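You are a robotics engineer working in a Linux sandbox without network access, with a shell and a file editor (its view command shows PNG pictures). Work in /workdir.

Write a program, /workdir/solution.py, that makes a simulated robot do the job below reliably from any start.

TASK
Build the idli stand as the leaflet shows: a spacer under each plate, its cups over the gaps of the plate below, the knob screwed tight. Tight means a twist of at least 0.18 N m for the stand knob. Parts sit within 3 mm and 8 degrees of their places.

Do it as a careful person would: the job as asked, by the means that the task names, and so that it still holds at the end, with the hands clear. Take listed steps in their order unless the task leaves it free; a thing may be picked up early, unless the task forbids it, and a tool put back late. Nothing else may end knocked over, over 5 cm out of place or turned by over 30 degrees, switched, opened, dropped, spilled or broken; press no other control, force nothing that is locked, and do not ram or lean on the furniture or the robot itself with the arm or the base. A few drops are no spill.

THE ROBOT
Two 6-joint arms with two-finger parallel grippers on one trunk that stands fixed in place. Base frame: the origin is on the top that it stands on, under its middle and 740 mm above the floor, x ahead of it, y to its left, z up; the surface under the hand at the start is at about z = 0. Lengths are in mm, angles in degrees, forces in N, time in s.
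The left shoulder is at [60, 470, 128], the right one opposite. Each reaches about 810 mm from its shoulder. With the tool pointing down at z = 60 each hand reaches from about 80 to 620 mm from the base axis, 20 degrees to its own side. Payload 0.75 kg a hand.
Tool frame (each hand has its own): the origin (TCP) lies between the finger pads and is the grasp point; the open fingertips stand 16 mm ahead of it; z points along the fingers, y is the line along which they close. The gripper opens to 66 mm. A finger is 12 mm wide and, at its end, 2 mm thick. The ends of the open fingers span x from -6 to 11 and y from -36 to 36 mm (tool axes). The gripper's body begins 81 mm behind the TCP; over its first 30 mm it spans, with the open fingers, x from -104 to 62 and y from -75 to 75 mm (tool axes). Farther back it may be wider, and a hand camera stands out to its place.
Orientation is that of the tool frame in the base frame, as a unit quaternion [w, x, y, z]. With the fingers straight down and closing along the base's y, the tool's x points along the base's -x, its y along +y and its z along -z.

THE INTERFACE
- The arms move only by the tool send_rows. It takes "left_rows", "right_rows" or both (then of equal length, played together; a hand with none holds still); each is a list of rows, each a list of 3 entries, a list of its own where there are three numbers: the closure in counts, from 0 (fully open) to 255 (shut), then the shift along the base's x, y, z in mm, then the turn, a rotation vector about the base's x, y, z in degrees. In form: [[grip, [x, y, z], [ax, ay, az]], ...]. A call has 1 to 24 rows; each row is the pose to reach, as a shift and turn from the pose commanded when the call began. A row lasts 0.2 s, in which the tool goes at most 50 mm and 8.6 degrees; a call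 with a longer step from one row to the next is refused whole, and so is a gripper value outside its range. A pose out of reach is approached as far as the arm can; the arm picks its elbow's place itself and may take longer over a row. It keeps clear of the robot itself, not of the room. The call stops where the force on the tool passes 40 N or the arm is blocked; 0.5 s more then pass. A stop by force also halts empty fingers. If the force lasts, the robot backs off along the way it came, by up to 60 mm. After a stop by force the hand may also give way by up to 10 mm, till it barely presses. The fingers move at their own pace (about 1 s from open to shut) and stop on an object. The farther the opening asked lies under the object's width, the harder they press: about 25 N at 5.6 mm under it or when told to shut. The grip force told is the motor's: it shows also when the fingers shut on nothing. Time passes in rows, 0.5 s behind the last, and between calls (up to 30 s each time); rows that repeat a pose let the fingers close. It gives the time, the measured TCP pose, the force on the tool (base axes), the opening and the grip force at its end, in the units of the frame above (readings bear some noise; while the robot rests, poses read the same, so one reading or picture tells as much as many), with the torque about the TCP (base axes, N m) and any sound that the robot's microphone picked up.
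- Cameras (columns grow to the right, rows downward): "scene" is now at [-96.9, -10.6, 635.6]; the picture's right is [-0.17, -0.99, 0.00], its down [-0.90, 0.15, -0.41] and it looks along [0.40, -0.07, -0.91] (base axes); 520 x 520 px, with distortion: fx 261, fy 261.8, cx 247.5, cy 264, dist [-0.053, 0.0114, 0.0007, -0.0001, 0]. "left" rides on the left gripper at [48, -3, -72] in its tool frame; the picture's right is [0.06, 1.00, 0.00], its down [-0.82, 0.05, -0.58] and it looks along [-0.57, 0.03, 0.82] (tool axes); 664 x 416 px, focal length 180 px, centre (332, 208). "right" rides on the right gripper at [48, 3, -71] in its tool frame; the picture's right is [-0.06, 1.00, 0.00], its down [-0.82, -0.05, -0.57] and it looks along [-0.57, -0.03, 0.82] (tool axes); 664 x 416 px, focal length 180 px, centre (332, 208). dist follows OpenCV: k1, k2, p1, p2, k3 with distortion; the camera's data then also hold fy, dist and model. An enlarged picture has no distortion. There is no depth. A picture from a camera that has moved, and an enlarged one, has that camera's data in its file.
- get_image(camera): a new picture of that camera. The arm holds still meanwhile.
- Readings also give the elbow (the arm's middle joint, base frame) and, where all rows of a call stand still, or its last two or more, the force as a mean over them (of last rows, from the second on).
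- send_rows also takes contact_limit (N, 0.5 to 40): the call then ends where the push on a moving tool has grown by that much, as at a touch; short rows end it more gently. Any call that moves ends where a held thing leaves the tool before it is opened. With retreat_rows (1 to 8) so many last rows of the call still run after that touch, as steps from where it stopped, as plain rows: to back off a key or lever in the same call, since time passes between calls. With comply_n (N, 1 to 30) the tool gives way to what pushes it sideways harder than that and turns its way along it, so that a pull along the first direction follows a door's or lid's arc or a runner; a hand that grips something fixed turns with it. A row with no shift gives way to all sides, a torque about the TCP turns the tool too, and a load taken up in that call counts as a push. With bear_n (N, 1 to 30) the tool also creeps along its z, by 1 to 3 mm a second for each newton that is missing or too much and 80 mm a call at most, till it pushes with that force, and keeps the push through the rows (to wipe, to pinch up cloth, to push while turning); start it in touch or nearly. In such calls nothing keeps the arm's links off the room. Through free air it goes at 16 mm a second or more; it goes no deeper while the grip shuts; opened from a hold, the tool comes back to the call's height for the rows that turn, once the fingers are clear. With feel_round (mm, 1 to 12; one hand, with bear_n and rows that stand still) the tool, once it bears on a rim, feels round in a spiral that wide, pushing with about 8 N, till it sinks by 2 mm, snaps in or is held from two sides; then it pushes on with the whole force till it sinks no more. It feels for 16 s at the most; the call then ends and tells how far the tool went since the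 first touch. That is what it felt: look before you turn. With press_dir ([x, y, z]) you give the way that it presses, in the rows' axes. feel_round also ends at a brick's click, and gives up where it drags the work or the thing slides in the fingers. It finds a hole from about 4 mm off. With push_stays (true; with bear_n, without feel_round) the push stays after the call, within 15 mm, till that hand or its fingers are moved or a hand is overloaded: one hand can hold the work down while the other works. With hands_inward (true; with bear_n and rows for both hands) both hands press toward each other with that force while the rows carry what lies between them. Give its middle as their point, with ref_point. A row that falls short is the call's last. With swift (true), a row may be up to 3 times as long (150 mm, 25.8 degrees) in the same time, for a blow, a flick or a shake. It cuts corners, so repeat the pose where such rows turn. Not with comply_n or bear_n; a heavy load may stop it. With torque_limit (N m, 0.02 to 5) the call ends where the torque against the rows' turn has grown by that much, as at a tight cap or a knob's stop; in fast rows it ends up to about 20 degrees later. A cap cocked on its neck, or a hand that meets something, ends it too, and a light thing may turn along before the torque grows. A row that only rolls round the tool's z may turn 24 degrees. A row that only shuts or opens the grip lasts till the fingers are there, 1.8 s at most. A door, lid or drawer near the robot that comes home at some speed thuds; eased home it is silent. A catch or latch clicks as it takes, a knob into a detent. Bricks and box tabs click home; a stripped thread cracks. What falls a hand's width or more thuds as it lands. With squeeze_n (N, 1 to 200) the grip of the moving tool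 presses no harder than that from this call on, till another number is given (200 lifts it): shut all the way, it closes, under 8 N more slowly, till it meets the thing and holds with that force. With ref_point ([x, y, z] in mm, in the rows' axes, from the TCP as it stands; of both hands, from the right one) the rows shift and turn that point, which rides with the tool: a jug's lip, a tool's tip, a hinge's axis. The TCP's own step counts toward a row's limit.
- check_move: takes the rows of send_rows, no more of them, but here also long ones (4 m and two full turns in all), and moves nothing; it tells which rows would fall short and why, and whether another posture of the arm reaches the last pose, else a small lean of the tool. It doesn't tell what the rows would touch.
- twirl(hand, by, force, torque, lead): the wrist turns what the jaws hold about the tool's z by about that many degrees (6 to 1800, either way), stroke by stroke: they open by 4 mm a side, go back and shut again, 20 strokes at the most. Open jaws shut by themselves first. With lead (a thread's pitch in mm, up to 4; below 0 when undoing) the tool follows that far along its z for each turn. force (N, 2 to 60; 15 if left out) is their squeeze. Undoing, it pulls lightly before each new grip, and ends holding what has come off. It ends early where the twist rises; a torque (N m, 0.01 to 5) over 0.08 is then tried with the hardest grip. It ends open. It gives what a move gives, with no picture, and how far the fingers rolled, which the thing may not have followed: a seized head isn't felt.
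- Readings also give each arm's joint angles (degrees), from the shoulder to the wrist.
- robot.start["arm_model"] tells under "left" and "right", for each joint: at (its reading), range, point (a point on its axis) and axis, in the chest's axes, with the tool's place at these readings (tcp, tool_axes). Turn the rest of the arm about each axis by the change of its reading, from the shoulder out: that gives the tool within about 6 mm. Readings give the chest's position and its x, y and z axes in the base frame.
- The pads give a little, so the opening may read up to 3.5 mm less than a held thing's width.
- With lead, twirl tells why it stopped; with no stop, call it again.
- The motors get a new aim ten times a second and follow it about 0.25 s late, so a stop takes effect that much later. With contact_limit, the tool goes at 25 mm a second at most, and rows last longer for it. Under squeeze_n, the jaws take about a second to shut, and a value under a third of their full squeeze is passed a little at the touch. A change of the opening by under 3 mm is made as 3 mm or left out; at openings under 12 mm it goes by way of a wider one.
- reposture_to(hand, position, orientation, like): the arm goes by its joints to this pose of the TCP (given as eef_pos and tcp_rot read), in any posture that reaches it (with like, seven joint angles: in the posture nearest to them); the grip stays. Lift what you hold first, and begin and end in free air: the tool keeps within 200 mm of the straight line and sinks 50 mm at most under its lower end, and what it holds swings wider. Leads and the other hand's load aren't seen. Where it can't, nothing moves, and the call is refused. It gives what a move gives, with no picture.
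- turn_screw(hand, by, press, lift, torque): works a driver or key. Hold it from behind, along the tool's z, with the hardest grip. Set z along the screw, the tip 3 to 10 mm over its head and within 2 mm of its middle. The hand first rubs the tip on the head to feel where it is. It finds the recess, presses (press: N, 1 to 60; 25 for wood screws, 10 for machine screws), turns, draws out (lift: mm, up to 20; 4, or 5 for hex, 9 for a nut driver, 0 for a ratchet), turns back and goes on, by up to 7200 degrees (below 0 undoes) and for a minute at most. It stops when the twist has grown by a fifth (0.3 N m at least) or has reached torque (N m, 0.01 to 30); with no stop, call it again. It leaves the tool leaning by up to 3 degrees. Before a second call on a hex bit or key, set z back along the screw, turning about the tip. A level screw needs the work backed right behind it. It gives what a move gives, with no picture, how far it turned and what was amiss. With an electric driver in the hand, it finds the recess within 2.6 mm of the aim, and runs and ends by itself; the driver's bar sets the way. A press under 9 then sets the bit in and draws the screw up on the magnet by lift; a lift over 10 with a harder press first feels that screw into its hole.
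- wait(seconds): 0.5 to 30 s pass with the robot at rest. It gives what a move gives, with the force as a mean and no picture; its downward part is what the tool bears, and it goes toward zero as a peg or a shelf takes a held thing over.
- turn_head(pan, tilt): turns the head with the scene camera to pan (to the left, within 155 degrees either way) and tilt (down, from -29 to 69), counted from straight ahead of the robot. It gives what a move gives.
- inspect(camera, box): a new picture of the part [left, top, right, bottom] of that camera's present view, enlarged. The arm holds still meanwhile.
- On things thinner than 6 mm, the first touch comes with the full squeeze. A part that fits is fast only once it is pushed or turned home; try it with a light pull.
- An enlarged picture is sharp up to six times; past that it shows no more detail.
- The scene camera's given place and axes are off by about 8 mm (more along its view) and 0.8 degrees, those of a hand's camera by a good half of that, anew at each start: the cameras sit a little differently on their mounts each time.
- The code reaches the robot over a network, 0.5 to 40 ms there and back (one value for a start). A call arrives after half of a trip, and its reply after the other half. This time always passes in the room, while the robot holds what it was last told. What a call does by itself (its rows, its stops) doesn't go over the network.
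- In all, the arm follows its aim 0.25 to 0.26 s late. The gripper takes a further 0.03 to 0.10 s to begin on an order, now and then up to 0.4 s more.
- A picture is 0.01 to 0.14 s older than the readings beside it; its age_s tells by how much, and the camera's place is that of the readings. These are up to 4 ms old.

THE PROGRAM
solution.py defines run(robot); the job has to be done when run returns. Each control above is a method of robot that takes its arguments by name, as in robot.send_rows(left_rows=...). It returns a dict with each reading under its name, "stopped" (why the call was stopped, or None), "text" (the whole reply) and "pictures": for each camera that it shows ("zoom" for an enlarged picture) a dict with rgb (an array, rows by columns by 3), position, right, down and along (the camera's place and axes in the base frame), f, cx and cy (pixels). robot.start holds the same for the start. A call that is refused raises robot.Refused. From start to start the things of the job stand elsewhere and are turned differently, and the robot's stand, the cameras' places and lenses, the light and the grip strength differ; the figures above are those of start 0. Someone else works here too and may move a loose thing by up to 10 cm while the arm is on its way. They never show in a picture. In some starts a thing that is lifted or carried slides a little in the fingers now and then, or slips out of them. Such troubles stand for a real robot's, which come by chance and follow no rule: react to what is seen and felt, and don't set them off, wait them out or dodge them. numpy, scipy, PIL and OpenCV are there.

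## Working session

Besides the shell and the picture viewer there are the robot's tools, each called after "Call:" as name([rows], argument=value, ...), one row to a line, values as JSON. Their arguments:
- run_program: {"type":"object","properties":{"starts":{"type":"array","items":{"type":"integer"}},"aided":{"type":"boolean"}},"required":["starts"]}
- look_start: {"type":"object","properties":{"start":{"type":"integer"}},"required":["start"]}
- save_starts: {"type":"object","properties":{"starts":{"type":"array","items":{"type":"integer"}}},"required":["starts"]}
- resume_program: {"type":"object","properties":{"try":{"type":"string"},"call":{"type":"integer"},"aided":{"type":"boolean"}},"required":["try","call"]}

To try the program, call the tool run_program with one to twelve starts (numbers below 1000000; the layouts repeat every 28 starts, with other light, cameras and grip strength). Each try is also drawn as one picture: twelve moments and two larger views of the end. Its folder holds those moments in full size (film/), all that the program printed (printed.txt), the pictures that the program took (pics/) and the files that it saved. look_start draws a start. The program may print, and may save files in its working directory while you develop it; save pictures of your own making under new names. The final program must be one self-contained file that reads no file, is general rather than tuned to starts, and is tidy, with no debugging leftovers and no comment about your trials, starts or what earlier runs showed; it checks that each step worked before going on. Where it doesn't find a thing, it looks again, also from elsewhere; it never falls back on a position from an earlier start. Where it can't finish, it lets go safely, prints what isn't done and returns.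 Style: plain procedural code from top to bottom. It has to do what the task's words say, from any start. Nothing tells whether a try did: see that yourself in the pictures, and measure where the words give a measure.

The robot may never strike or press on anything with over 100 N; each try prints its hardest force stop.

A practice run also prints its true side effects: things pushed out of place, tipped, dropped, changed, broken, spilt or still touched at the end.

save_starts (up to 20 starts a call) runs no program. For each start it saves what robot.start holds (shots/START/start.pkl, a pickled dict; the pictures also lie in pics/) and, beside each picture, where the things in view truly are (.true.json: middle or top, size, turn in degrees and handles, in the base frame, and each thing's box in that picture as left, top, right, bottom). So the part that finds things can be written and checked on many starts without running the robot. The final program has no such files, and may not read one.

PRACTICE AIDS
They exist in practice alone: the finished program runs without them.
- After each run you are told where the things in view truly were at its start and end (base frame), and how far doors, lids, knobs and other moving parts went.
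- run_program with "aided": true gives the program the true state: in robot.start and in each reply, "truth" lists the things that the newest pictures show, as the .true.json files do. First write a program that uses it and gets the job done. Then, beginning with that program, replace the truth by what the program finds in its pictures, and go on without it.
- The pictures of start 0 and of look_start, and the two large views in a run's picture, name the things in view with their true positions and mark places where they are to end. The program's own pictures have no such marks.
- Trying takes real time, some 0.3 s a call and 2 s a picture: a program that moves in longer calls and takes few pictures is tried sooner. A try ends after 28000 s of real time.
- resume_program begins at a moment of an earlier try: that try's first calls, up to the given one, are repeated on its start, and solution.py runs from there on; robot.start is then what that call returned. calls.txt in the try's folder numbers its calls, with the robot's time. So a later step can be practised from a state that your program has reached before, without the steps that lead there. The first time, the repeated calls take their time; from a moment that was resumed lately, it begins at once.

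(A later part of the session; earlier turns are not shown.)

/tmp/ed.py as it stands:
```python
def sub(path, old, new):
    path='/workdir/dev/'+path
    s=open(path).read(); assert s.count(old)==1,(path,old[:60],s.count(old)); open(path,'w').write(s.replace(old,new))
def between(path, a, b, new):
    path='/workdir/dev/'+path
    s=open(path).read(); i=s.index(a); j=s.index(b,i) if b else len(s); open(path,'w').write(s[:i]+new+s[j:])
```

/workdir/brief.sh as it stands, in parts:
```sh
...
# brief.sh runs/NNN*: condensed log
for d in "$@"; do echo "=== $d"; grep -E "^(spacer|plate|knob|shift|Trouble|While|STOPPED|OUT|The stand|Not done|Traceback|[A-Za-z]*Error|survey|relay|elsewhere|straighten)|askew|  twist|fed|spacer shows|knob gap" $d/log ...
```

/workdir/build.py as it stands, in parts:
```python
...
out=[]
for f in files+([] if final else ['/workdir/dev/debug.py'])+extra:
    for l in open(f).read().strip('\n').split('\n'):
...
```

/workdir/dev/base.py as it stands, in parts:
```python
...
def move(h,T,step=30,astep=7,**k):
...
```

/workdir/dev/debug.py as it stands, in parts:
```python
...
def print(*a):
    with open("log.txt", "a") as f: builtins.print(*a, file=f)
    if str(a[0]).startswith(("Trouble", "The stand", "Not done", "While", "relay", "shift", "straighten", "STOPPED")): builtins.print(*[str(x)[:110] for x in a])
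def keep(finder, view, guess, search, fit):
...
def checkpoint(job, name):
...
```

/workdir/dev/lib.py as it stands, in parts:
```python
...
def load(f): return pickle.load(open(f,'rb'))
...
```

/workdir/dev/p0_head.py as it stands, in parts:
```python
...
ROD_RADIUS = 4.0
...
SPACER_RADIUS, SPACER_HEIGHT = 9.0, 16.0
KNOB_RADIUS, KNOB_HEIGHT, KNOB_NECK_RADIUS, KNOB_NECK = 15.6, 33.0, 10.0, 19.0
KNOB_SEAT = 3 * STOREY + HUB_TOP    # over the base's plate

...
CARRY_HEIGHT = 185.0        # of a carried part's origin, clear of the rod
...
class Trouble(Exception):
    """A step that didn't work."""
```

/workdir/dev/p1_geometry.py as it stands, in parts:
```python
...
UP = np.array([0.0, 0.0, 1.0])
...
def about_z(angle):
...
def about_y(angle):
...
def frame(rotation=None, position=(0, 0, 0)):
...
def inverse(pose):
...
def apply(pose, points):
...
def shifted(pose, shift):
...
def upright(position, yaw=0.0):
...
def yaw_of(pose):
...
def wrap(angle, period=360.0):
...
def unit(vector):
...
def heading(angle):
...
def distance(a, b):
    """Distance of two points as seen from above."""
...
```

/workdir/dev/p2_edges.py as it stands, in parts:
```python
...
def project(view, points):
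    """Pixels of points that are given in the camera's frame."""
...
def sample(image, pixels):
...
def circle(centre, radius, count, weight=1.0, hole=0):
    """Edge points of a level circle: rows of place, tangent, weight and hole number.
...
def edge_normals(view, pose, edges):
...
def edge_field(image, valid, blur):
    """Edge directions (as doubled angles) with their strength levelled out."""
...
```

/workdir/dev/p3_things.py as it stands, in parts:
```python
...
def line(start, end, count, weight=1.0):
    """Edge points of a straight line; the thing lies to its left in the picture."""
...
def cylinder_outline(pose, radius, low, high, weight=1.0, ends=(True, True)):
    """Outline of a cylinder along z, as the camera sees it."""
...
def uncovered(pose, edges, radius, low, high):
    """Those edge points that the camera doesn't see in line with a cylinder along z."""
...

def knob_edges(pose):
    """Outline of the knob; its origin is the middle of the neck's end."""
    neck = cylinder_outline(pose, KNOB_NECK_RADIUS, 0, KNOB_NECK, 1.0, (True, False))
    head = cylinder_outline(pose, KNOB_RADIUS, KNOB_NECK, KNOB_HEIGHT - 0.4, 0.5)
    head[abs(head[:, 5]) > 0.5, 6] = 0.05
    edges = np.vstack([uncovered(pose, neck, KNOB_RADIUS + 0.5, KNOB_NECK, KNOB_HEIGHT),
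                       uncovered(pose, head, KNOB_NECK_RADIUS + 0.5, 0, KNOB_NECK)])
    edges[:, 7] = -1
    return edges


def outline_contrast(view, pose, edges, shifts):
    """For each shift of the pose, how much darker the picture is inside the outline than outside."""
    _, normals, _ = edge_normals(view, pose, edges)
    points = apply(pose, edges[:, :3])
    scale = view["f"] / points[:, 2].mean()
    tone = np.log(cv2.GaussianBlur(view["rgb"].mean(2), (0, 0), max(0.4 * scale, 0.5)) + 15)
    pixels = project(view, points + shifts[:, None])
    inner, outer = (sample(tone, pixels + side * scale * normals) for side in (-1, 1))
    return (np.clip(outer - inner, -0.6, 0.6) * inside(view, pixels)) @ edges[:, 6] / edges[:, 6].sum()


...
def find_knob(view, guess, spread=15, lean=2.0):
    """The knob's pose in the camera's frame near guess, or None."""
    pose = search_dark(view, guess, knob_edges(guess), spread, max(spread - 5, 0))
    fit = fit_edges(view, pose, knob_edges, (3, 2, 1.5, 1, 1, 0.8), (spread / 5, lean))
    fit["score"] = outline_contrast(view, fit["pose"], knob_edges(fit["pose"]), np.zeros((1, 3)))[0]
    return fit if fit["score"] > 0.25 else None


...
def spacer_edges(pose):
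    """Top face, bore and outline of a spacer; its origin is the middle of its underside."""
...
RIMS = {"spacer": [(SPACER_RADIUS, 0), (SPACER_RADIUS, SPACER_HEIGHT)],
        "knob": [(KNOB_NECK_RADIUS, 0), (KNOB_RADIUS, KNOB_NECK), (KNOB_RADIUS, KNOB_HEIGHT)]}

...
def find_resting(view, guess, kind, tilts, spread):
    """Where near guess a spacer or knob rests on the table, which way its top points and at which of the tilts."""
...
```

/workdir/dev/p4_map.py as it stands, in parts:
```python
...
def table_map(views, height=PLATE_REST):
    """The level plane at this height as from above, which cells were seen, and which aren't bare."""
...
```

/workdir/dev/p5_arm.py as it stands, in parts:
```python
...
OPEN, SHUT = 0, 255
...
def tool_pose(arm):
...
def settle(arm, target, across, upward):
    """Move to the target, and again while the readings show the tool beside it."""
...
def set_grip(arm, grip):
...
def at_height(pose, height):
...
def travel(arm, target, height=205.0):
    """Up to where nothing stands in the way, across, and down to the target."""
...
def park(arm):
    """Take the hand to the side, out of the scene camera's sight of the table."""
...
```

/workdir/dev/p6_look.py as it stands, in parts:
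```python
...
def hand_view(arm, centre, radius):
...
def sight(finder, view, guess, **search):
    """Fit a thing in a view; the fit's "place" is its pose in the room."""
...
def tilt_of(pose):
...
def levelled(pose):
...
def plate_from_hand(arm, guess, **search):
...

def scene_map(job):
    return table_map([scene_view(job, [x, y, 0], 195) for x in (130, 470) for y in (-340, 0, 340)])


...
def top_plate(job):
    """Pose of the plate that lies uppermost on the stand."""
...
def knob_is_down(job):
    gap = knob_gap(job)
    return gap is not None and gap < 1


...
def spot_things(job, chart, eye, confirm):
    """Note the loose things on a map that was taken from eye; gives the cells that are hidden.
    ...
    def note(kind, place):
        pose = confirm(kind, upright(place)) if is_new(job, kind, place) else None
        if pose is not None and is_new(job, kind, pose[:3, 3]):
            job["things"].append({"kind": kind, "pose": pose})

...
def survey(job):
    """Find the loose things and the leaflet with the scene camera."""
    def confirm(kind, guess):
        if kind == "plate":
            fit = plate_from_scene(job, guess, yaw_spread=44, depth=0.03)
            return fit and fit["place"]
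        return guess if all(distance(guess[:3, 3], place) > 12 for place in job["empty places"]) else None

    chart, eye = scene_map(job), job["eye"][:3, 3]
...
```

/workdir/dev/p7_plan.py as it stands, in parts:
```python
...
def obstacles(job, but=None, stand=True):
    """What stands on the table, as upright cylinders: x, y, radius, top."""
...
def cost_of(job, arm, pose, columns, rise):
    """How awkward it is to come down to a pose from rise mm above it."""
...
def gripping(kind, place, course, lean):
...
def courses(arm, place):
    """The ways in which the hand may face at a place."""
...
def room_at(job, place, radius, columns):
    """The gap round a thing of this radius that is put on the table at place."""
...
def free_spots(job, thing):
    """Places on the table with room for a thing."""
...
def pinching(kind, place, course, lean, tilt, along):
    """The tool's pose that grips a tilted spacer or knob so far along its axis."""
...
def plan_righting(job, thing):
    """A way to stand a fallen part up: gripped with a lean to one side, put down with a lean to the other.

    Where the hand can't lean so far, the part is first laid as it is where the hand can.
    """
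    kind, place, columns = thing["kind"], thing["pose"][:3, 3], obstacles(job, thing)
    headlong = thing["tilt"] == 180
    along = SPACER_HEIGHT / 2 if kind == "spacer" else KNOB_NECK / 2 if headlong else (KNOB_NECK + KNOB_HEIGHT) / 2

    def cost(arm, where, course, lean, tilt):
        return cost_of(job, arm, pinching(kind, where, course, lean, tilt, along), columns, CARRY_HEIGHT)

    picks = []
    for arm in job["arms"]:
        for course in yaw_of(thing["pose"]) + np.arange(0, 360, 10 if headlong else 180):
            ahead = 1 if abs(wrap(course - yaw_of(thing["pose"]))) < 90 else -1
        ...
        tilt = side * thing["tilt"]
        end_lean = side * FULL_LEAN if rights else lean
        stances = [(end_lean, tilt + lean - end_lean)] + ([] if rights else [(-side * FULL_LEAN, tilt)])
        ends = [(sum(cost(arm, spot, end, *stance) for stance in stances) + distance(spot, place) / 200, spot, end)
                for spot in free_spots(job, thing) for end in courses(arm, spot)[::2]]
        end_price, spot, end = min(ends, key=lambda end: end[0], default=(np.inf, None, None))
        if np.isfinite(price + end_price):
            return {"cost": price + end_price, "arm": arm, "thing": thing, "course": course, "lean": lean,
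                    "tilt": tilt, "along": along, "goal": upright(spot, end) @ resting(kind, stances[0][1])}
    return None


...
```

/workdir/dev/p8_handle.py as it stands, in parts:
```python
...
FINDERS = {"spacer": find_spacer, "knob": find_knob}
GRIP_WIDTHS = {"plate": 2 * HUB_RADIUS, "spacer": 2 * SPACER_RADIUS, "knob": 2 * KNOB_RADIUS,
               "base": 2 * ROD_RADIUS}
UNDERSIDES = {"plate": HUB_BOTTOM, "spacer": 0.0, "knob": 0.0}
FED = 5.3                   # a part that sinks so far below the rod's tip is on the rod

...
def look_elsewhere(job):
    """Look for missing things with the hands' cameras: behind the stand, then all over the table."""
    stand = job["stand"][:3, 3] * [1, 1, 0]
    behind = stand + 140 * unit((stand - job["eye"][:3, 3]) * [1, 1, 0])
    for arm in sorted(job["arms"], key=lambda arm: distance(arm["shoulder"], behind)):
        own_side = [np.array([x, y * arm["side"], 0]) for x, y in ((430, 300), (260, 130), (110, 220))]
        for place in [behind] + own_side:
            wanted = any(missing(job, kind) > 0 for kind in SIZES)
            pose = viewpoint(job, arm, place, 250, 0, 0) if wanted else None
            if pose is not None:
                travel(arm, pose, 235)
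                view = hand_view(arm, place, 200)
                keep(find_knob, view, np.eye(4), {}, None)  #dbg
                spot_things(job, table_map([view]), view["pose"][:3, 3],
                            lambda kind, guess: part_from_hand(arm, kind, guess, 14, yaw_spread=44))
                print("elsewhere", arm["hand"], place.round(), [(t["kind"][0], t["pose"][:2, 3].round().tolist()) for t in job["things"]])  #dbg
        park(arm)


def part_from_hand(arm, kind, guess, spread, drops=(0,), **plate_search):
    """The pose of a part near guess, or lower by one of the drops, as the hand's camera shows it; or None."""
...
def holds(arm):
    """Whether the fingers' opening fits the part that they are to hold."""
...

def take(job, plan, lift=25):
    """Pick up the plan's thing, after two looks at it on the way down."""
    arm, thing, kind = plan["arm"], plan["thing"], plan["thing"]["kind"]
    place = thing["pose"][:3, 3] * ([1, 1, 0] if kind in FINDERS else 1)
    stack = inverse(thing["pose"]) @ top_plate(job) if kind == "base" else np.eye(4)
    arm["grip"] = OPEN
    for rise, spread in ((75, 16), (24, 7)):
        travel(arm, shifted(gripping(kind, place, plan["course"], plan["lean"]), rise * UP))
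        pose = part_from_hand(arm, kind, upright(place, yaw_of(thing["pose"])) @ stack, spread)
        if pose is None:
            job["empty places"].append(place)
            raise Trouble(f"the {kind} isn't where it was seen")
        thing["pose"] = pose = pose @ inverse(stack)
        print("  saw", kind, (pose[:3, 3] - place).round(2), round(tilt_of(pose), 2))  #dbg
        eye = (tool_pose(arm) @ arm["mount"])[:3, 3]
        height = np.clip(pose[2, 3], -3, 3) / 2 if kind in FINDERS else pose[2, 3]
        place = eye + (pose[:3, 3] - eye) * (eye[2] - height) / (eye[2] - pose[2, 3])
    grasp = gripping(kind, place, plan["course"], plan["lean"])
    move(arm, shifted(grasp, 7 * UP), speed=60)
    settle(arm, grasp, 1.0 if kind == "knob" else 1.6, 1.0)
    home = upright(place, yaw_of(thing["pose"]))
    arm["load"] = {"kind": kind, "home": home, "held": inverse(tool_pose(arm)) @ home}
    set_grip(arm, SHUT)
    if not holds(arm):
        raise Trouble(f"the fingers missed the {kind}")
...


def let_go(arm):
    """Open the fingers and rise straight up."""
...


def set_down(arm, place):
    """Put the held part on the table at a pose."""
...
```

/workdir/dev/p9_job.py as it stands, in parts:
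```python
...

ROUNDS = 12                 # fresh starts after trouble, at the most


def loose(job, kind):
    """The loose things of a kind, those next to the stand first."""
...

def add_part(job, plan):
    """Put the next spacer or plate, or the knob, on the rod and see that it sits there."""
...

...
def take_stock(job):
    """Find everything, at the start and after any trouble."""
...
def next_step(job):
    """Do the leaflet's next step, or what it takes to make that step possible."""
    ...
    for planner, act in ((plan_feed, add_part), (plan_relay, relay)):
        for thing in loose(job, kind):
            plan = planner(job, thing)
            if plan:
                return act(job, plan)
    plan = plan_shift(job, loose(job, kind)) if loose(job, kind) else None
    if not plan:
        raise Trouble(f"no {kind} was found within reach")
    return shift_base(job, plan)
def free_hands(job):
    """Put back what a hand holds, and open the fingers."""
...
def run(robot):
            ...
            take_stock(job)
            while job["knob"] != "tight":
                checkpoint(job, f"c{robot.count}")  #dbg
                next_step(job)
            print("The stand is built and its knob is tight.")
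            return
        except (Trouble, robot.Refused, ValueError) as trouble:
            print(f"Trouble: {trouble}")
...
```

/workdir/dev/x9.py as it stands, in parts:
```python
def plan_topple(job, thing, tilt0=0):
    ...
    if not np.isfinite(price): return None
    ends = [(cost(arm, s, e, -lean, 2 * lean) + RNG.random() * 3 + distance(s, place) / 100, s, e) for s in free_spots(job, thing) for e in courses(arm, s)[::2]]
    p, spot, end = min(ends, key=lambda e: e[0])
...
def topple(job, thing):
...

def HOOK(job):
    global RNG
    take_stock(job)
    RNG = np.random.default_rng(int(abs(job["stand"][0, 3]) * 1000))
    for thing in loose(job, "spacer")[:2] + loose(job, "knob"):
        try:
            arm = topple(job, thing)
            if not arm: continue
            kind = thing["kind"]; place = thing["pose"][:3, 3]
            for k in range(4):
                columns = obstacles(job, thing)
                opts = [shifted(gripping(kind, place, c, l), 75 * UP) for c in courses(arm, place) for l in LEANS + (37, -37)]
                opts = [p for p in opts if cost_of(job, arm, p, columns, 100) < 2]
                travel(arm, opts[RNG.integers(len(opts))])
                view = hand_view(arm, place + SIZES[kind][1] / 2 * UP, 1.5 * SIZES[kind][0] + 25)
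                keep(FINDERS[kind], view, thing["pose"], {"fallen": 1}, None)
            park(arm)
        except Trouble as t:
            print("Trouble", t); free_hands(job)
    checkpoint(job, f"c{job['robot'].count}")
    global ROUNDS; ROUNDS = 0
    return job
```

View /tmp/a.png

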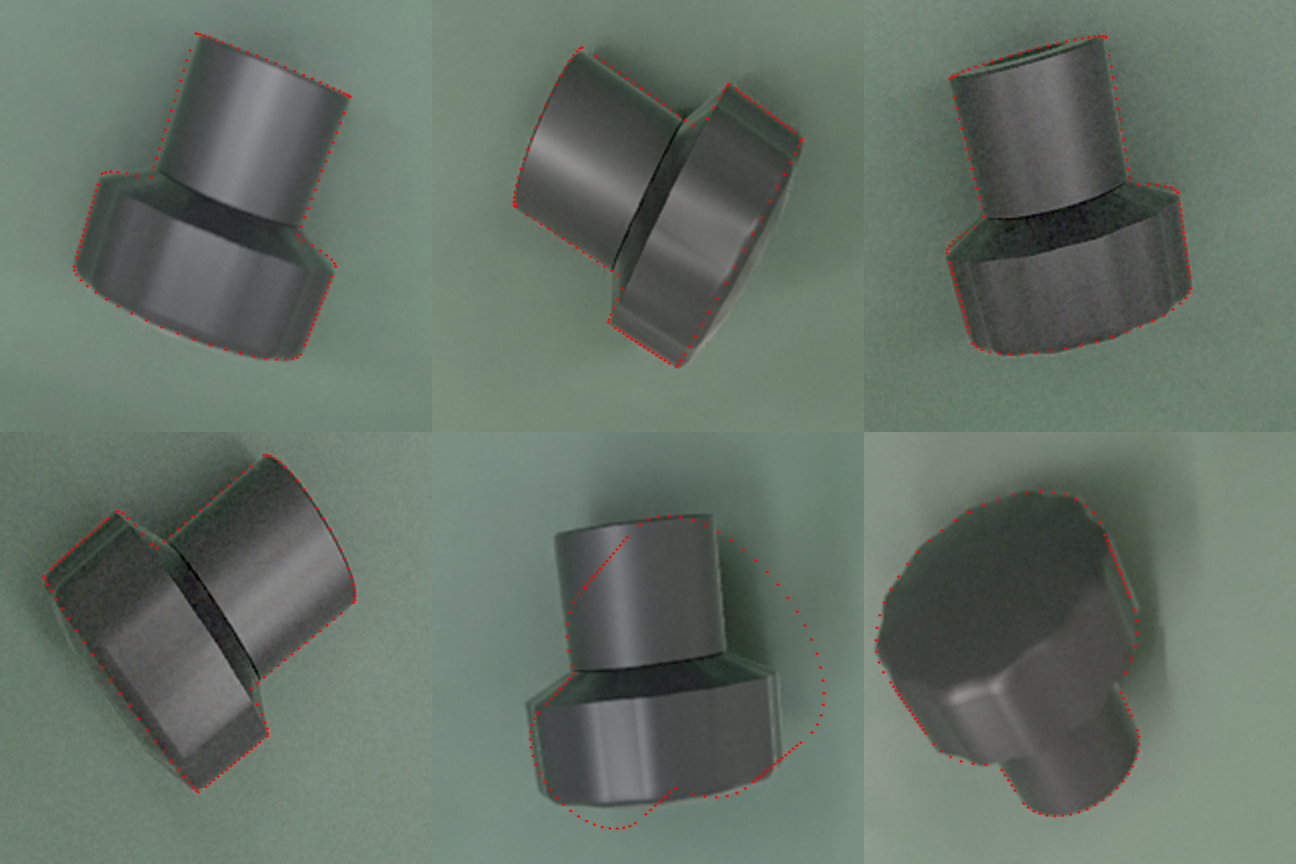

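```bash
cd /workdir && cat > /tmp/t6.py <<'E'
exec(open('/workdir/dev/lib.py').read())
old=knob_edges
def mk(R,top,side):
  def new(pose):
    neck = cylinder_outline(pose, 9.9, 0, 17, 1.0, (True, False))
    head = cylinder_outline(pose, R, 19, top, 0.5)
    head[abs(head[:, 5]) > 0.5, 6] = side
    edges = np.vstack([uncovered(pose, neck, R + 0.5, 19, 31), uncovered(pose, head, 10.5, 0, 19)])
    edges[:, 7] = -1
    return edges
  return new
views=[]
for f in sorted(glob.glob('runs/02[678]_*/k*knob.pkl')):
    d=load(f); v=d['view']; v['rgb']=v['rgb'].astype(np.float32); s=d['search']
    if 'start149' in f: continue
    if s.get('gap'): views.append(('gap',f,d))
    elif 'spread' in s and d['fit']: views.append(('table' if d['guess'][2,3]<20 else 'held',f,d))
for name,m in (('old',old),('15.6/30',mk(15.6,30.2,.3)),('15.9/30.2',mk(15.9,30.2,.3)),('15.9/30.6',mk(15.9,30.6,.3))):
    knob_edges=m; res={'table':[],'held':[],'gap':[]}; seen=set()
    for k,f,d in views:
        v=d['view']; g=inverse(v['pose'])@d['guess']
        if k=='gap':
            gaps, sides = np.mgrid[-6:14:0.5, -2:3].reshape(2, -1, 1)
            shifts = gaps * g[:3, 2] + sides * unit(np.cross(g[:3, 3], g[:3, 2]))
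            c = outline_contrast(v, g, m(g), shifts); res[k].append((gaps[c.argmax(),0],c.max()))
        else:
            if k=='held':
                if f[:18] in seen: continue
                seen.add(f[:18])
            fit=find_knob(v,g,**d['search'])
            if not fit: print('lost',f); continue
            p=v['pose']@fit['pose']; res[k].append((*(p[:3,3]-d['fit']['place'][:3,3])[:2],p[2,3]-d['guess'][2,3],tilt_of(p),fit['score']))
    print(name)
    for k in ('table','held'): a=np.array(res[k]); print(' ',k,len(a),'mean',a.mean(0),'sd',a.std(0),'min score',a[:,-1].min().round(2))
    a=np.array(res['gap']); on=a[a[:,1]>.25]
    print('  gap: off max',a[a[:,1]<=.25][:,1].max().round(2),'on min',on[:,1].min().round(2),'seated',on[on[:,0]<3][:,0].min(),on[on[:,0]<3][:,0].max(),'loose',on[on[:,0]>3][:,0].min(),on[on[:,0]>3][:,0].max())
E
python3 /tmp/t6.py
```

```text
Traceback (most recent call last):
  File "/tmp/t6.py", line 32, in <module>
    p=v['pose']@fit['pose']; res[k].append((*(p[:3,3]-d['fit']['place'][:3,3])[:2],p[2,3]-d['guess'][2,3],tilt_of(p),fit['score']))
                                                      ~~~~~~~~^^^^^^^^^
KeyError: 'place'
```

```bash
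cd /workdir && sed -i "s/d\['fit'\]\['place'\]\[:3,3\]/(v['pose']@d['fit']['pose'])[:3,3]/" /tmp/t6.py && python3 /tmp/t6.py
```

```text
bash:  6900 Killed                     python3 /tmp/t6.py
```

```bash
cd /workdir && python3 - <<'E'
s=open('/tmp/t6.py').read()
s=s.replace("views.append(('gap',f,d))","views.append(('gap',f))").replace("else 'held',f,d))","else 'held',f))")
s=s.replace("for k,f,d in views:\n        v=d['view'];","for k,f in views:\n        d=load(f); v=d['view']; v['rgb']=v['rgb'].astype(np.float32);")
open('/tmp/t6.py','w').write(s)
E
time python3 /tmp/t6.py
```

```text
old
  table 63 mean [ 0.01 -0.02 -2.99  0.45  0.47] sd [0.09 0.1  2.15 0.3  0.06] min score 0.29
  held 23 mean [-0.   -0.03  0.71  0.62  0.44] sd [0.12 0.16 0.74 0.44 0.03] min score 0.38
  gap: off max 0.13 on min 0.45 seated -2.5 -1.0 loose 5.5 8.0
15.6/30
  table 63 mean [-1.08  0.94  1.29  0.57  0.48] sd [1.25 1.52 1.38 0.31 0.06] min score 0.28
  held 23 mean [-0.22  0.07  1.08  0.6   0.39] sd [0.42 0.36 0.62 0.28 0.05] min score 0.26
  gap: off max 0.12 on min 0.52 seated -1.5 0.0 loose 6.5 8.5
15.9/30.2
  table 63 mean [-0.69  0.69 -0.27  0.52  0.48] sd [0.94 1.17 1.56 0.29 0.06] min score 0.28
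  held 23 mean [-0.03  0.13  1.02  0.47  0.41] sd [0.34 0.31 0.65 0.24 0.06] min score 0.26
  gap: off max 0.13 on min 0.53 seated -1.0 0.5 loose 6.5 8.5
15.9/30.6
  table 63 mean [-0.58  0.53 -0.87  0.53  0.48] sd [0.74 1.   1.5  0.29 0.06] min score 0.28
  held 23 mean [-0.04  0.15  1.    0.49  0.41] sd [0.26 0.31 0.71 0.24 0.06] min score 0.26
  gap: off max 0.13 on min 0.53 seated -1.5 0.5 loose 6.0 8.0
real	0m31.087s
user	0m45.102s
sys	0m1.836s
```

```bash
cd /workdir && cat > /tmp/e3.py <<'E'
exec(open('/tmp/ed.py').read())
sub('p0_head.py','''KNOB_RADIUS, KNOB_HEIGHT, KNOB_NECK_RADIUS, KNOB_NECK = 15.6, 33.0, 10.0, 19.0
''','''KNOB_RADIUS, KNOB_NECK_RADIUS = 15.9, 9.9
KNOB_NECK, KNOB_RIM, KNOB_HEIGHT = 19.0, 30.2, 33.0     # where its neck, its fluted rim and its dome end
''')
sub('p3_things.py','''KNOB_NECK_RADIUS, 0, KNOB_NECK, 1.0, (True, False))
    head = cylinder_outline(pose, KNOB_RADIUS, KNOB_NECK, KNOB_HEIGHT - 0.4, 0.5)
    head[abs(head[:, 5]) > 0.5, 6] = 0.05
    edges = np.vstack([uncovered(pose, neck, KNOB_RADIUS + 0.5, KNOB_NECK, KNOB_HEIGHT),''','''KNOB_NECK_RADIUS, 0, KNOB_NECK - 2, 1.0, (True, False))
    head = cylinder_outline(pose, KNOB_RADIUS, KNOB_NECK, KNOB_RIM, 0.5)
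    head[abs(head[:, 5]) > 0.5, 6] = 0.15
    edges = np.vstack([uncovered(pose, neck, KNOB_RADIUS + 0.5, KNOB_NECK, KNOB_RIM + 1),''')
sub('p3_things.py','''(KNOB_RADIUS, KNOB_NECK), (KNOB_RADIUS, KNOB_HEIGHT)]}''','''(KNOB_RADIUS, KNOB_NECK), (KNOB_RADIUS, KNOB_RIM), (8, KNOB_HEIGHT)]}''')
sub('p3_things.py','return fit if fit["score"] > 0.25 else None','return fit if fit["score"] > 0.22 else None')
sub('p6_look.py','gap is not None and gap < 1','gap is not None and gap < 2')
sub('p7_plan.py','(KNOB_NECK + KNOB_HEIGHT) / 2','(KNOB_NECK + KNOB_RIM) / 2')
E
python3 /tmp/e3.py; for d in runs/02[67]_*; do awk '/^knob/{k=1} k&&/fed/{print $2,$5,$6}' $d/log.txt | tr '\n' '|'; done; echo; cat > /tmp/t7.py <<'E'
exec(open('/workdir/dev/lib.py').read())
sets={'lying':pickle.load(open('/tmp/fallen.pkl','rb')),'up':[],'down':[]}
for f in sorted(glob.glob('runs/02[678]_*/k*.pkl')):
    if 'plate' in f: continue
    d=load(f)
    if 'spread' in d['search'] and d['search']['spread']>=14 and d['guess'][2,3]<20:
        if 'start149' in f and int(f.split('/k')[1][:3])>84:
            if len(sets['down'])<6 and 'knob' in f: sets['down'].append(f)
        elif d['fit']: sets['up'].append(f)
for name,fs in sets.items():
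  for kind in ('spacer','knob'):
    R=[]
    for f in [f for f in fs if kind in f][::2 if name=='up' and kind=='spacer' else 1]:
        d=load(f); v=d['view']; v['rgb']=v['rgb'].astype(np.float32)
        g=inverse(v['pose'])@levelled(at_height(d['guess'],0))
        fits=find_resting(v,g,kind,(0,90) if kind=='spacer' else (0,72,180),16)
        R.append([x['score'] for x in fits])
    if not R: continue
    R=np.array(R); k={'up':0,'lying':1,'down':2}[name]; m=R[:,k]-np.delete(R,k,1).max(1)
    print(name,kind,len(R),'true score min',R[:,k].min().round(2),'margins',np.sort(m)[:8].round(2)); print(R[np.argsort(m)[:4]])
E
python3 /tmp/t7.py
```

```text
9 3.32 0.66|15 8.73 1.18|9 6.83 0.2|9 -0.15 4.9|15 1.31 10.25|9 7.35 0.42|9 0.28 7.64|9 0.09 4.56|15 10. 0.9|9 0.02 7.79|9 4.16 0.44|15 9.55 1.02|9 0.98 7.35|9 5.82 0.56|15 10.11 0.72|9 7.08 0.4|9 4.21 0.52|15 9.57 0.96|9 6.54 0.64|9 7.17 0.15|9 0.38 7.26|9 4.85 0.57|15 9.66 0.97|9 6.59 0.5|9 4.78 0.65|15 9.68 0.83|9 0.82 9.42|9 -0.75 7.19|9 7.61 0.26|9 4.4 0.83|15 1.86 9.81|9 4.59 -0.6|15 9.23 -0.74|
lying spacer 40 true score min 0.46 margins [0.19 0.2  0.21 0.22 0.22 0.23 0.23 0.24]
[[0.27 0.46]
 [0.26 0.46]
 [0.31 0.52]
 [0.31 0.53]]
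lying knob 24 true score min 0.27 margins [0.05 0.11 0.14 0.16 0.17 0.19 0.19 0.19]
[[0.22 0.27 0.2 ]
 [0.18 0.33 0.22]
 [0.19 0.37 0.22]
 [0.15 0.39 0.22]]
up spacer 51 true score min 0.56 margins [0.06 0.07 0.08 0.08 0.09 0.17 0.17 0.2 ]
[[0.59 0.53]
 [0.63 0.56]
 [0.6  0.53]
 [0.56 0.48]]
up knob 40 true score min 0.29 margins [0.05 0.07 0.08 0.08 0.09 0.1  0.11 0.13]
[[0.54 0.48 0.23]
 [0.47 0.4  0.2 ]
 [0.29 0.19 0.22]
 [0.52 0.44 0.23]]
down knob 6 true score min 0.06 margins [-0.15 -0.04 -0.03 -0.03 -0.03 -0.03]
[[0.17 0.2  0.06]
 [0.21 0.29 0.26]
 [0.2  0.29 0.26]
 [0.21 0.29 0.26]]
```

```bash
cd /workdir && cat > /tmp/e4.py <<'E'
exec(open('/tmp/ed.py').read())
between('p3_things.py','def knob_edges(','def outline_contrast(','''def knob_edges(pose):
    """Outline of the knob, and its bore where that shows; its origin is the middle of the neck's end."""
    neck = cylinder_outline(pose, KNOB_NECK_RADIUS, 0, KNOB_NECK - 2, 1.0, (True, False))
    head = cylinder_outline(pose, KNOB_RADIUS, KNOB_NECK, KNOB_RIM, 0.5)
    head[abs(head[:, 5]) > 0.5, 6] = 0.15
    parts = [uncovered(pose, neck, KNOB_RADIUS + 0.5, KNOB_NECK, KNOB_RIM + 1),
             uncovered(pose, head, KNOB_NECK_RADIUS + 0.5, 0, KNOB_NECK)]
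    if unit(inverse(pose)[:3, 3])[2] < -0.5:
        parts.append(cylinder_outline(pose, ROD_RADIUS, 0, 0, 0.3)[:48])
    edges = np.vstack(parts)
    edges[:, 7] = -1
    return edges


''')
sub('p3_things.py','def outline_contrast(view, pose, edges, shifts):','def outline_contrast(view, pose, edges, shifts, width=1.0):')
sub('p3_things.py','for side in (-1, 1))\n    return (np.clip(outer','for side in (-width, width))\n    return (np.clip(outer')
E
python3 /tmp/e4.py; cat > /tmp/t7.py <<'E'
exec(open('/workdir/dev/lib.py').read())
sets={'lying':pickle.load(open('/tmp/fallen.pkl','rb')),'up':[],'down':[]}
for f in sorted(glob.glob('runs/02[678]_*/k*knob.pkl')):
    d=load(f)
    if 'spread' in d['search'] and d['search']['spread']>=14 and d['guess'][2,3]<20:
        if 'start149' in f and int(f.split('/k')[1][:3])>84:
            if len(sets['down'])<3 and d['fit']: sets['down'].append(f)
        elif d['fit']: sets['up'].append(f)
oc=outline_contrast
for ws in ((1,),(2,),(1,3),(1.5,4)):
  outline_contrast=lambda *a: np.mean([oc(*a,width=w) for w in ws],0)
  print(ws)
  for name,fs in sets.items():
    R=[]
    for f in [f for f in fs if 'knob' in f]:
        d=load(f); v=d['view']; v['rgb']=v['rgb'].astype(np.float32)
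        g=inverse(v['pose'])@levelled(at_height(d['guess'],0))
        fits=find_resting(v,g,'knob',(0,72,180),12)
        R.append([x['score'] for x in fits])
    R=np.array(R); k={'up':0,'lying':1,'down':2}[name]; m=R[:,k]-np.delete(R,k,1).max(1)
    print(' ',name,len(R),'true score min',R[:,k].min().round(2),'margins',np.sort(m)[:8].round(2),R[np.argsort(m)[:2]].tolist().__repr__()[:0],R[np.argmin(m)])
E
python3 /tmp/t7.py
```

```text
(1,)
  lying 24 true score min 0.27 margins [0.05 0.15 0.18 0.18 0.19 0.19 0.19 0.2 ]  [0.22 0.27 0.15]
  up 40 true score min 0.29 margins [0.05 0.07 0.08 0.1  0.13 0.14 0.14 0.16]  [0.54 0.48 0.19]
  down 3 true score min 0.36 margins [0.07 0.07 0.07]  [0.2  0.29 0.36]
(2,)
  lying 24 true score min 0.42 margins [0.06 0.08 0.09 0.1  0.1  0.11 0.12 0.12]  [0.47 0.53 0.27]
  up 40 true score min 0.34 margins [0.06 0.06 0.06 0.07 0.07 0.08 0.09 0.09]  [0.59 0.54 0.29]
  down 3 true score min 0.38 margins [0.02 0.02 0.02]  [0.34 0.37 0.38]
(1, 3)
  lying 24 true score min 0.37 margins [0.07 0.1  0.1  0.11 0.12 0.12 0.12 0.13]  [0.29 0.37 0.23]
  up 40 true score min 0.31 margins [0.06 0.07 0.07 0.08 0.09 0.1  0.1  0.11]  [0.57 0.51 0.27]
  down 3 true score min 0.35 margins [0.02 0.02 0.02]  [0.31 0.34 0.35]
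(1.5, 4)
  lying 24 true score min 0.39 margins [0.05 0.06 0.08 0.08 0.08 0.09 0.09 0.1 ]  [0.48 0.53 0.29]
  up 40 true score min 0.34 margins [0.03 0.04 0.05 0.06 0.06 0.06 0.06 0.07]  [0.37 0.35 0.26]
  down 3 true score min 0.36 margins [-0.02 -0.01 -0.01]  [0.38 0.37 0.36]/workdir/dev/p1_geometry.py:66: RuntimeWarning: invalid value encountered in divide
  return vector / np.linalg.norm(vector, axis=-1, keepdims=True)
```

```bash
cd /workdir && cat > /tmp/e5.py <<'E'
exec(open('/tmp/ed.py').read())
sub('p3_things.py','def outline_contrast(view, pose, edges, shifts, width=1.0):','def outline_contrast(view, pose, edges, shifts):')
sub('p3_things.py','for side in (-width, width))','for side in (-1, 1))')
sub('p3_things.py','''        parts.append(cylinder_outline(pose, ROD_RADIUS, 0, 0, 0.3)[:48])
''','''        parts.append(circle(0 * UP, ROD_RADIUS, 24, 0.6) * [1, 1, 1, -1, -1, -1, 1, 1])
''')
between('p3_things.py','RIMS = ',None,'''# ---------------------------------------------------------------- spacers and knobs that may have fallen over

RIMS = {"spacer": [(SPACER_RADIUS, 0), (SPACER_RADIUS, SPACER_HEIGHT)],
        "knob": [(KNOB_NECK_RADIUS, 0), (KNOB_RADIUS, KNOB_NECK), (KNOB_RADIUS, KNOB_RIM), (8, KNOB_HEIGHT)]}
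TILTS = {"spacer": (0, 90), "knob": (0, 72, 180)}       # at which they come to rest


def resting(kind, tilt):
    """The pose of a spacer or knob that rests on the table over the origin, its top tilted toward x."""
    rotation = about_y(tilt)
    rise = max(radius * abs(rotation[2, 0]) - z * rotation[2, 2] for radius, z in RIMS[kind])
    return frame(rotation, [-rotation[0, 2] * RIMS[kind][-1][1] / 2, 0, rise])


def edge_match(view, pose, edges, shifts):
    """For each shift of the pose, how well the picture's edges and shading run along the model's lines."""
    if "field" not in view:
        halved = cv2.resize(view["rgb"], None, fx=0.5, fy=0.5, interpolation=cv2.INTER_AREA)
        view["field"] = edge_field(halved, 1, 0.9)
    x, y = edge_normals(view, pose, edges)[1].T
    field = sample(view["field"], project(view, apply(pose, edges[:, :3]) + shifts[:, None]) / 2 - 0.25)
    return (field[..., 0] * (x * x - y * y) + field[..., 1] * 2 * x * y) @ edges[:, 6] / edges[:, 6].sum()


def shaded_spacer(pose):
    """A spacer's edges, and lines along the side that shows, as its shading runs."""
    x, y, _ = inverse(pose)[:3, 3]
    feet = [SPACER_RADIUS * heading(np.degrees(np.arctan2(y, x)) + angle) for angle in range(-50, 51, 20)]
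    return np.vstack([spacer_edges(pose)] + [line(foot, foot + SPACER_HEIGHT * UP, 8, 0.5) for foot in feet])


def find_resting(view, guess, kind, spread):
    """How a spacer or knob rests near guess, or None: its tilt, and a level pose whose x is where its top points."""
    model, measure, least = (shaded_spacer, edge_match, 0.4) if kind == "spacer" else (knob_edges, outline_contrast, 0.24)

    def best_of(tilt, centre, yaws, reach, step):
        offsets = np.mgrid[-reach:reach + 0.1:step, -reach:reach + 0.1:step, 0:1].reshape(3, -1).T
        shifts, fits = offsets @ centre[:3, :3].T, []
        for yaw in yaws if tilt % 180 else [0]:
            place = centre @ frame(about_z(yaw))
            pose = place @ resting(kind, tilt)
            scores = measure(view, pose, model(pose), shifts)
            fits.append({"score": scores.max(), "pose": shifted(place, shifts[scores.argmax()]), "tilt": tilt})
        return max(fits, key=lambda fit: fit["score"])

    rough = [best_of(tilt, guess, range(0, 360, 15), spread, 1.0) for tilt in TILTS[kind]]
    fits = [best_of(fit["tilt"], fit["pose"], range(-9, 10, 3), 1.5, 0.5) for fit in rough]
    print("  rests", kind, [round(float(f["score"]), 2) for f in fits])  #dbg
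    best = max(fits, key=lambda fit: fit["score"])
    return best if best["score"] > least else None
''')
sub('p3_things.py','''    model, measure, least = (shaded_spacer, edge_match, 0.4) if kind == "spacer" else (knob_edges, outline_contrast, 0.24)
''','''    model, measure, least = {"spacer": (shaded_spacer, edge_match, 0.4),
                             "knob": (knob_edges, outline_contrast, 0.24)}[kind]
''')
sub('p3_things.py','''    """How a spacer or knob rests near guess, or None: its tilt, and a level pose whose x is where its top points."""''','''    """A spacer or knob near guess, or None: its tilt, and its place on the table, with x toward its top."""''')
sub('p6_look.py','job["things"].append({"kind": kind, "pose": pose})','job["things"].append({"kind": kind, "pose": pose, "tilt": 0})')
sub('p9_job.py','job["things"].append({"kind": kind, "pose": pose})','job["things"].append({"kind": kind, "pose": pose, "tilt": 0})')
sub('p7_plan.py','''"along": along, "goal": upright(spot, end) @ resting(kind, stances[0][1])}''','''"along": along, "spot": upright(spot, end), "end tilt": stances[0][1]}''')
sub('p8_handle.py','''               "base": 2 * ROD_RADIUS}''','''               "knob's neck": 2 * KNOB_NECK_RADIUS, "base": 2 * ROD_RADIUS}''')
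sub('p8_handle.py','''    stand = job["stand"][:3, 3] * [1, 1, 0]
''','''    def confirm(kind, guess):
        fit = resting_from_hand(arm, kind, guess) if kind in TILTS else plate_from_hand(arm, guess, yaw_spread=44)
        return fit and fit["place"]

    stand = job["stand"][:3, 3] * [1, 1, 0]
''')
sub('p8_handle.py','''                spot_things(job, table_map([view]), view["pose"][:3, 3],
                            lambda kind, guess: part_from_hand(arm, kind, guess, 14, yaw_spread=44))
''','''                spot_things(job, table_map([view]), view["pose"][:3, 3], confirm)
''')
sub('p6_look.py','def scene_map(','''def resting_from_hand(arm, kind, guess):
    view = hand_view(arm, guess[:3, 3] + RIMS[kind][-1][1] / 2 * UP, 40 if kind == "spacer" else 50)
    return sight(find_resting, view, guess, kind=kind, spread=20)


def scene_map(''')
between('p8_handle.py','def take(job','def let_go(','''def examine(job, arm, thing, tool):
    """Look from a pose of the tool how a spacer or the knob rests; gives whether that is as was thought."""
    kind, before, tilt = thing["kind"], thing["pose"], thing["tilt"]
    arm["grip"] = OPEN
    travel(arm, tool)
    fit = resting_from_hand(arm, kind, before)
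    if not fit:
        job["empty places"].append(before[:3, 3])
        raise Trouble(f"the {kind} isn't where it was seen")
    thing.update(pose=fit["place"], tilt=fit["tilt"])
    turned = wrap(yaw_of(fit["place"]) - yaw_of(before), 180 if kind == "spacer" else 360)
    print("  examined", kind, fit["tilt"], (fit["place"][:3, 3] - before[:3, 3]).round(1), round(turned))  #dbg
    return fit["tilt"] == tilt and abs(turned) < 13


def pick_up(arm, grasp, kind, home, lift=25):
    """Come down to the grasp, shut the fingers on the part that rests at home, and lift it."""
    move(arm, shifted(grasp, 7 * UP), speed=60)
    settle(arm, grasp, 1.0 if kind == "knob" else 1.6, 1.0)
    arm["load"] = {"kind": kind, "home": home, "held": inverse(tool_pose(arm)) @ home}
    set_grip(arm, SHUT)
    if not holds(arm):
        raise Trouble(f"the fingers missed the {kind}")
    move(arm, shifted(tool_pose(arm), lift * UP), speed=60)


def take(job, plan, lift=25):
    """Pick up the plan's thing, after two looks at it on the way down."""
    arm, thing, kind = plan["arm"], plan["thing"], plan["thing"]["kind"]
    place = thing["pose"][:3, 3] * ([1, 1, 0] if kind in FINDERS else 1)
    stack = inverse(thing["pose"]) @ top_plate(job) if kind == "base" else np.eye(4)
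    arm["grip"] = OPEN
    for rise, spread in ((FIRST_LOOK, 16), (24, 7)):
        travel(arm, shifted(gripping(kind, place, plan["course"], plan["lean"]), rise * UP))
        pose = part_from_hand(arm, kind, upright(place, yaw_of(thing["pose"])) @ stack, spread)
        if pose is None:
            raise Trouble(f"the {kind} isn't where it was seen")
        thing["pose"] = pose = pose @ inverse(stack)
        print("  saw", kind, (pose[:3, 3] - place).round(2), round(tilt_of(pose), 2))  #dbg
        eye = (tool_pose(arm) @ arm["mount"])[:3, 3]
        height = np.clip(pose[2, 3], -3, 3) / 2 if kind in FINDERS else pose[2, 3]
        place = eye + (pose[:3, 3] - eye) * (eye[2] - height) / (eye[2] - pose[2, 3])
    grasp = gripping(kind, place, plan["course"], plan["lean"])
    pick_up(arm, grasp, kind, upright(place, yaw_of(thing["pose"])), lift)


''')
sub('p8_handle.py','''FED = 5.3 ''','''FIRST_LOOK = 75.0           # height over the grasp
FED = 5.3 ''')
sub('p9_job.py','def add_part(','''def right_part(job, plan):
    """Turn a fallen spacer or knob toward upright, or lay it where that can be done."""
    arm, thing, kind = plan["arm"], plan["thing"], plan["thing"]["kind"]
    print("right", kind, arm["hand"], plan["lean"], round(plan["course"]), plan["tilt"], plan["end tilt"], plan["spot"][:2, 3], round(yaw_of(plan["spot"])), round(plan["cost"], 1))  #dbg

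    def grasp():
        return pinching(kind, thing["pose"][:3, 3], plan["course"], plan["lean"], plan["tilt"], plan["along"])

    if all(examine(job, arm, thing, shifted(grasp(), rise * UP)) for rise in (FIRST_LOOK, 35)):
        home = upright(thing["pose"][:3, 3], plan["course"]) @ resting(kind, plan["tilt"])
        pick_up(arm, grasp(), "knob's neck" if thing["tilt"] == 180 else kind, home)
        set_down(arm, plan["spot"] @ resting(kind, plan["end tilt"]))
        thing.update(pose=plan["spot"], tilt=0)
    park(arm)


def stands_upright(job, plan):
    """Whether the plan's thing is a plate, or else a spacer or knob that is seen not to have fallen over."""
    arm, thing = plan["arm"], plan["thing"]
    if thing["kind"] == "plate":
        return True
    grasp = gripping(thing["kind"], thing["pose"][:3, 3], plan["course"], plan["lean"])
    return examine(job, arm, thing, shifted(grasp, FIRST_LOOK * UP))


def add_part(''')
sub('p9_job.py','''        for thing in loose(job, kind):
            plan = planner(job, thing)
            if plan:
                return act(job, plan)
''','''        for thing in loose(job, kind):
            plan = plan_righting(job, thing) if thing["tilt"] else planner(job, thing)
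            if plan and thing["tilt"]:
                return right_part(job, plan)
            if plan:
                return act(job, plan) if stands_upright(job, plan) else park(plan["arm"])
''')
sub('p9_job.py','''            while job["knob"] != "tight":
                checkpoint(job, f"c{robot.count}")  #dbg
                next_step(job)
            print("The stand is built and its knob is tight.")
            return
''','''            for _ in range(STEPS):
                checkpoint(job, f"c{robot.count}")  #dbg
                next_step(job)
                if job["knob"] == "tight":
                    print("The stand is built and its knob is tight.")
                    return
''')
sub('p9_job.py','''at the most
''','''at the most
STEPS = 20                  # in one round, at the most
''')
s=open('/workdir/dev/debug.py').read().replace('"straighten", ','"straighten", "right ", ')
open('/workdir/dev/debug.py','w').write(s)
s=open('/workdir/brief.sh').read().replace('|straighten)','|straighten|right )|examined').replace('|examined|askew','|examined|askew')
open('/workdir/brief.sh','w').write(s)
s=open('/workdir/dev/x9.py').read()
s=s[:s.index('def HOOK')]+'''def HOOK(job):
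    global RNG
    take_stock(job)
    RNG = np.random.default_rng(int(abs(job["stand"][0, 3]) * 1000))
    for thing in loose(job, "spacer")[:2] + loose(job, "knob"):
        try:
            arm = topple(job, thing)
            if not arm: continue
            park(arm)
            if thing["kind"] == "knob" and RNG.random() < 0.7:
                # second pitch: head down
                place, columns = thing["pose"][:3, 3], obstacles(job, thing)
                cost = lambda arm, where, course, lean, tilt: cost_of(job, arm, pinching("knob", where, course, lean, tilt, 9), columns, CARRY_HEIGHT)
                picks = sorted([(cost(a, place, yaw_of(thing["pose"]) + (0 if s > 0 else 180), s * 37, s * 72), a, s) for a in job["arms"] for s in (1, -1)], key=lambda p: p[0])
                price, arm, s = picks[0]
                if not np.isfinite(price): continue
                ends = [(cost(arm, p, e, -s * 37, s * 146) + RNG.random() * 3 + distance(p, place) / 100, p, e) for p in free_spots(job, thing) for e in courses(arm, p)[::2]]
                _, spot, end = min(ends, key=lambda e: e[0])
                thing["tilt"] = 72
                plan = dict(arm=arm, thing=thing, course=yaw_of(thing["pose"]) + (0 if s > 0 else 180), lean=s * 37, tilt=s * 72, along=9, spot=upright(spot, end), cost=0)
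                plan["end tilt"] = s * 146
                GRIP_WIDTHS["knob"], keepw = 20, GRIP_WIDTHS["knob"]
                try: right_part(job, plan)
                finally: GRIP_WIDTHS["knob"] = keepw
        except Trouble as t:
            print("Trouble", t); free_hands(job)
    job["things"] = []
    print("shift ---- toppled")
    return job
'''
s=s.replace("RNG.random() * 3 + distance(s, place) / 100","RNG.random() * 6 + distance(s, place) / 100")
open('/workdir/dev/x9.py','w').write(s)
E
python3 /tmp/e5.py && python3 build.py dev/x9.py && cat brief.sh && cat > /tmp/t8.py <<'E'
exec(open('/workdir/dev/lib.py').read())
job=load('runs/027_start149/c194.job')
rng=np.random.default_rng(0)
job['things']=[t for t in job['things'] if t['kind']=='plate']
for kind,tilt in (('spacer',90),('knob',72),('knob',180)):
    res=[];t=time.time()
    for k in range(30):
        while True:
            p=np.array([rng.uniform(150,480),rng.uniform(-350,400),0])
            if room_at(job,p,12,obstacles(job))>5: break
        th={'kind':kind,'pose':upright(p,rng.uniform(0,360)),'tilt':tilt}
        plan=plan_righting(dict(job,things=job['things']+[th]),th)
        res.append('none(%d)'%room_at(job,p,12,obstacles(job)) if not plan else 'R' if plan['end tilt']!=plan['tilt'] else 'm')
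    print(kind,tilt,' '.join(res),round((time.time()-t)/30,2))
E
python3 /tmp/t8.py
```

```text
1944 lines
#!/bin/bash
# brief.sh runs/NNN*: condensed log
for d in "$@"; do echo "=== $d"; grep -E "^(spacer|plate|knob|shift|Trouble|While|STOPPED|OUT|The stand|Not done|Traceback|[A-Za-z]*Error|survey|relay|elsewhere|straighten|right )|examined|askew|  twist|fed|spacer shows|knob gap" $d/log.txt | cut -c1-170; done
spacer 90 R R R R R R m R R R R R R none(18) R R R R m R m R R m R R R none(33) R R 0.31
knob 72 m R R R R m m R R R m R R m R m R R m m R R R R m R m m R R 0.2
knob 180 R R R R R R R R R R R R R R R R R R R R R R R R R R R R R R 0.42
```

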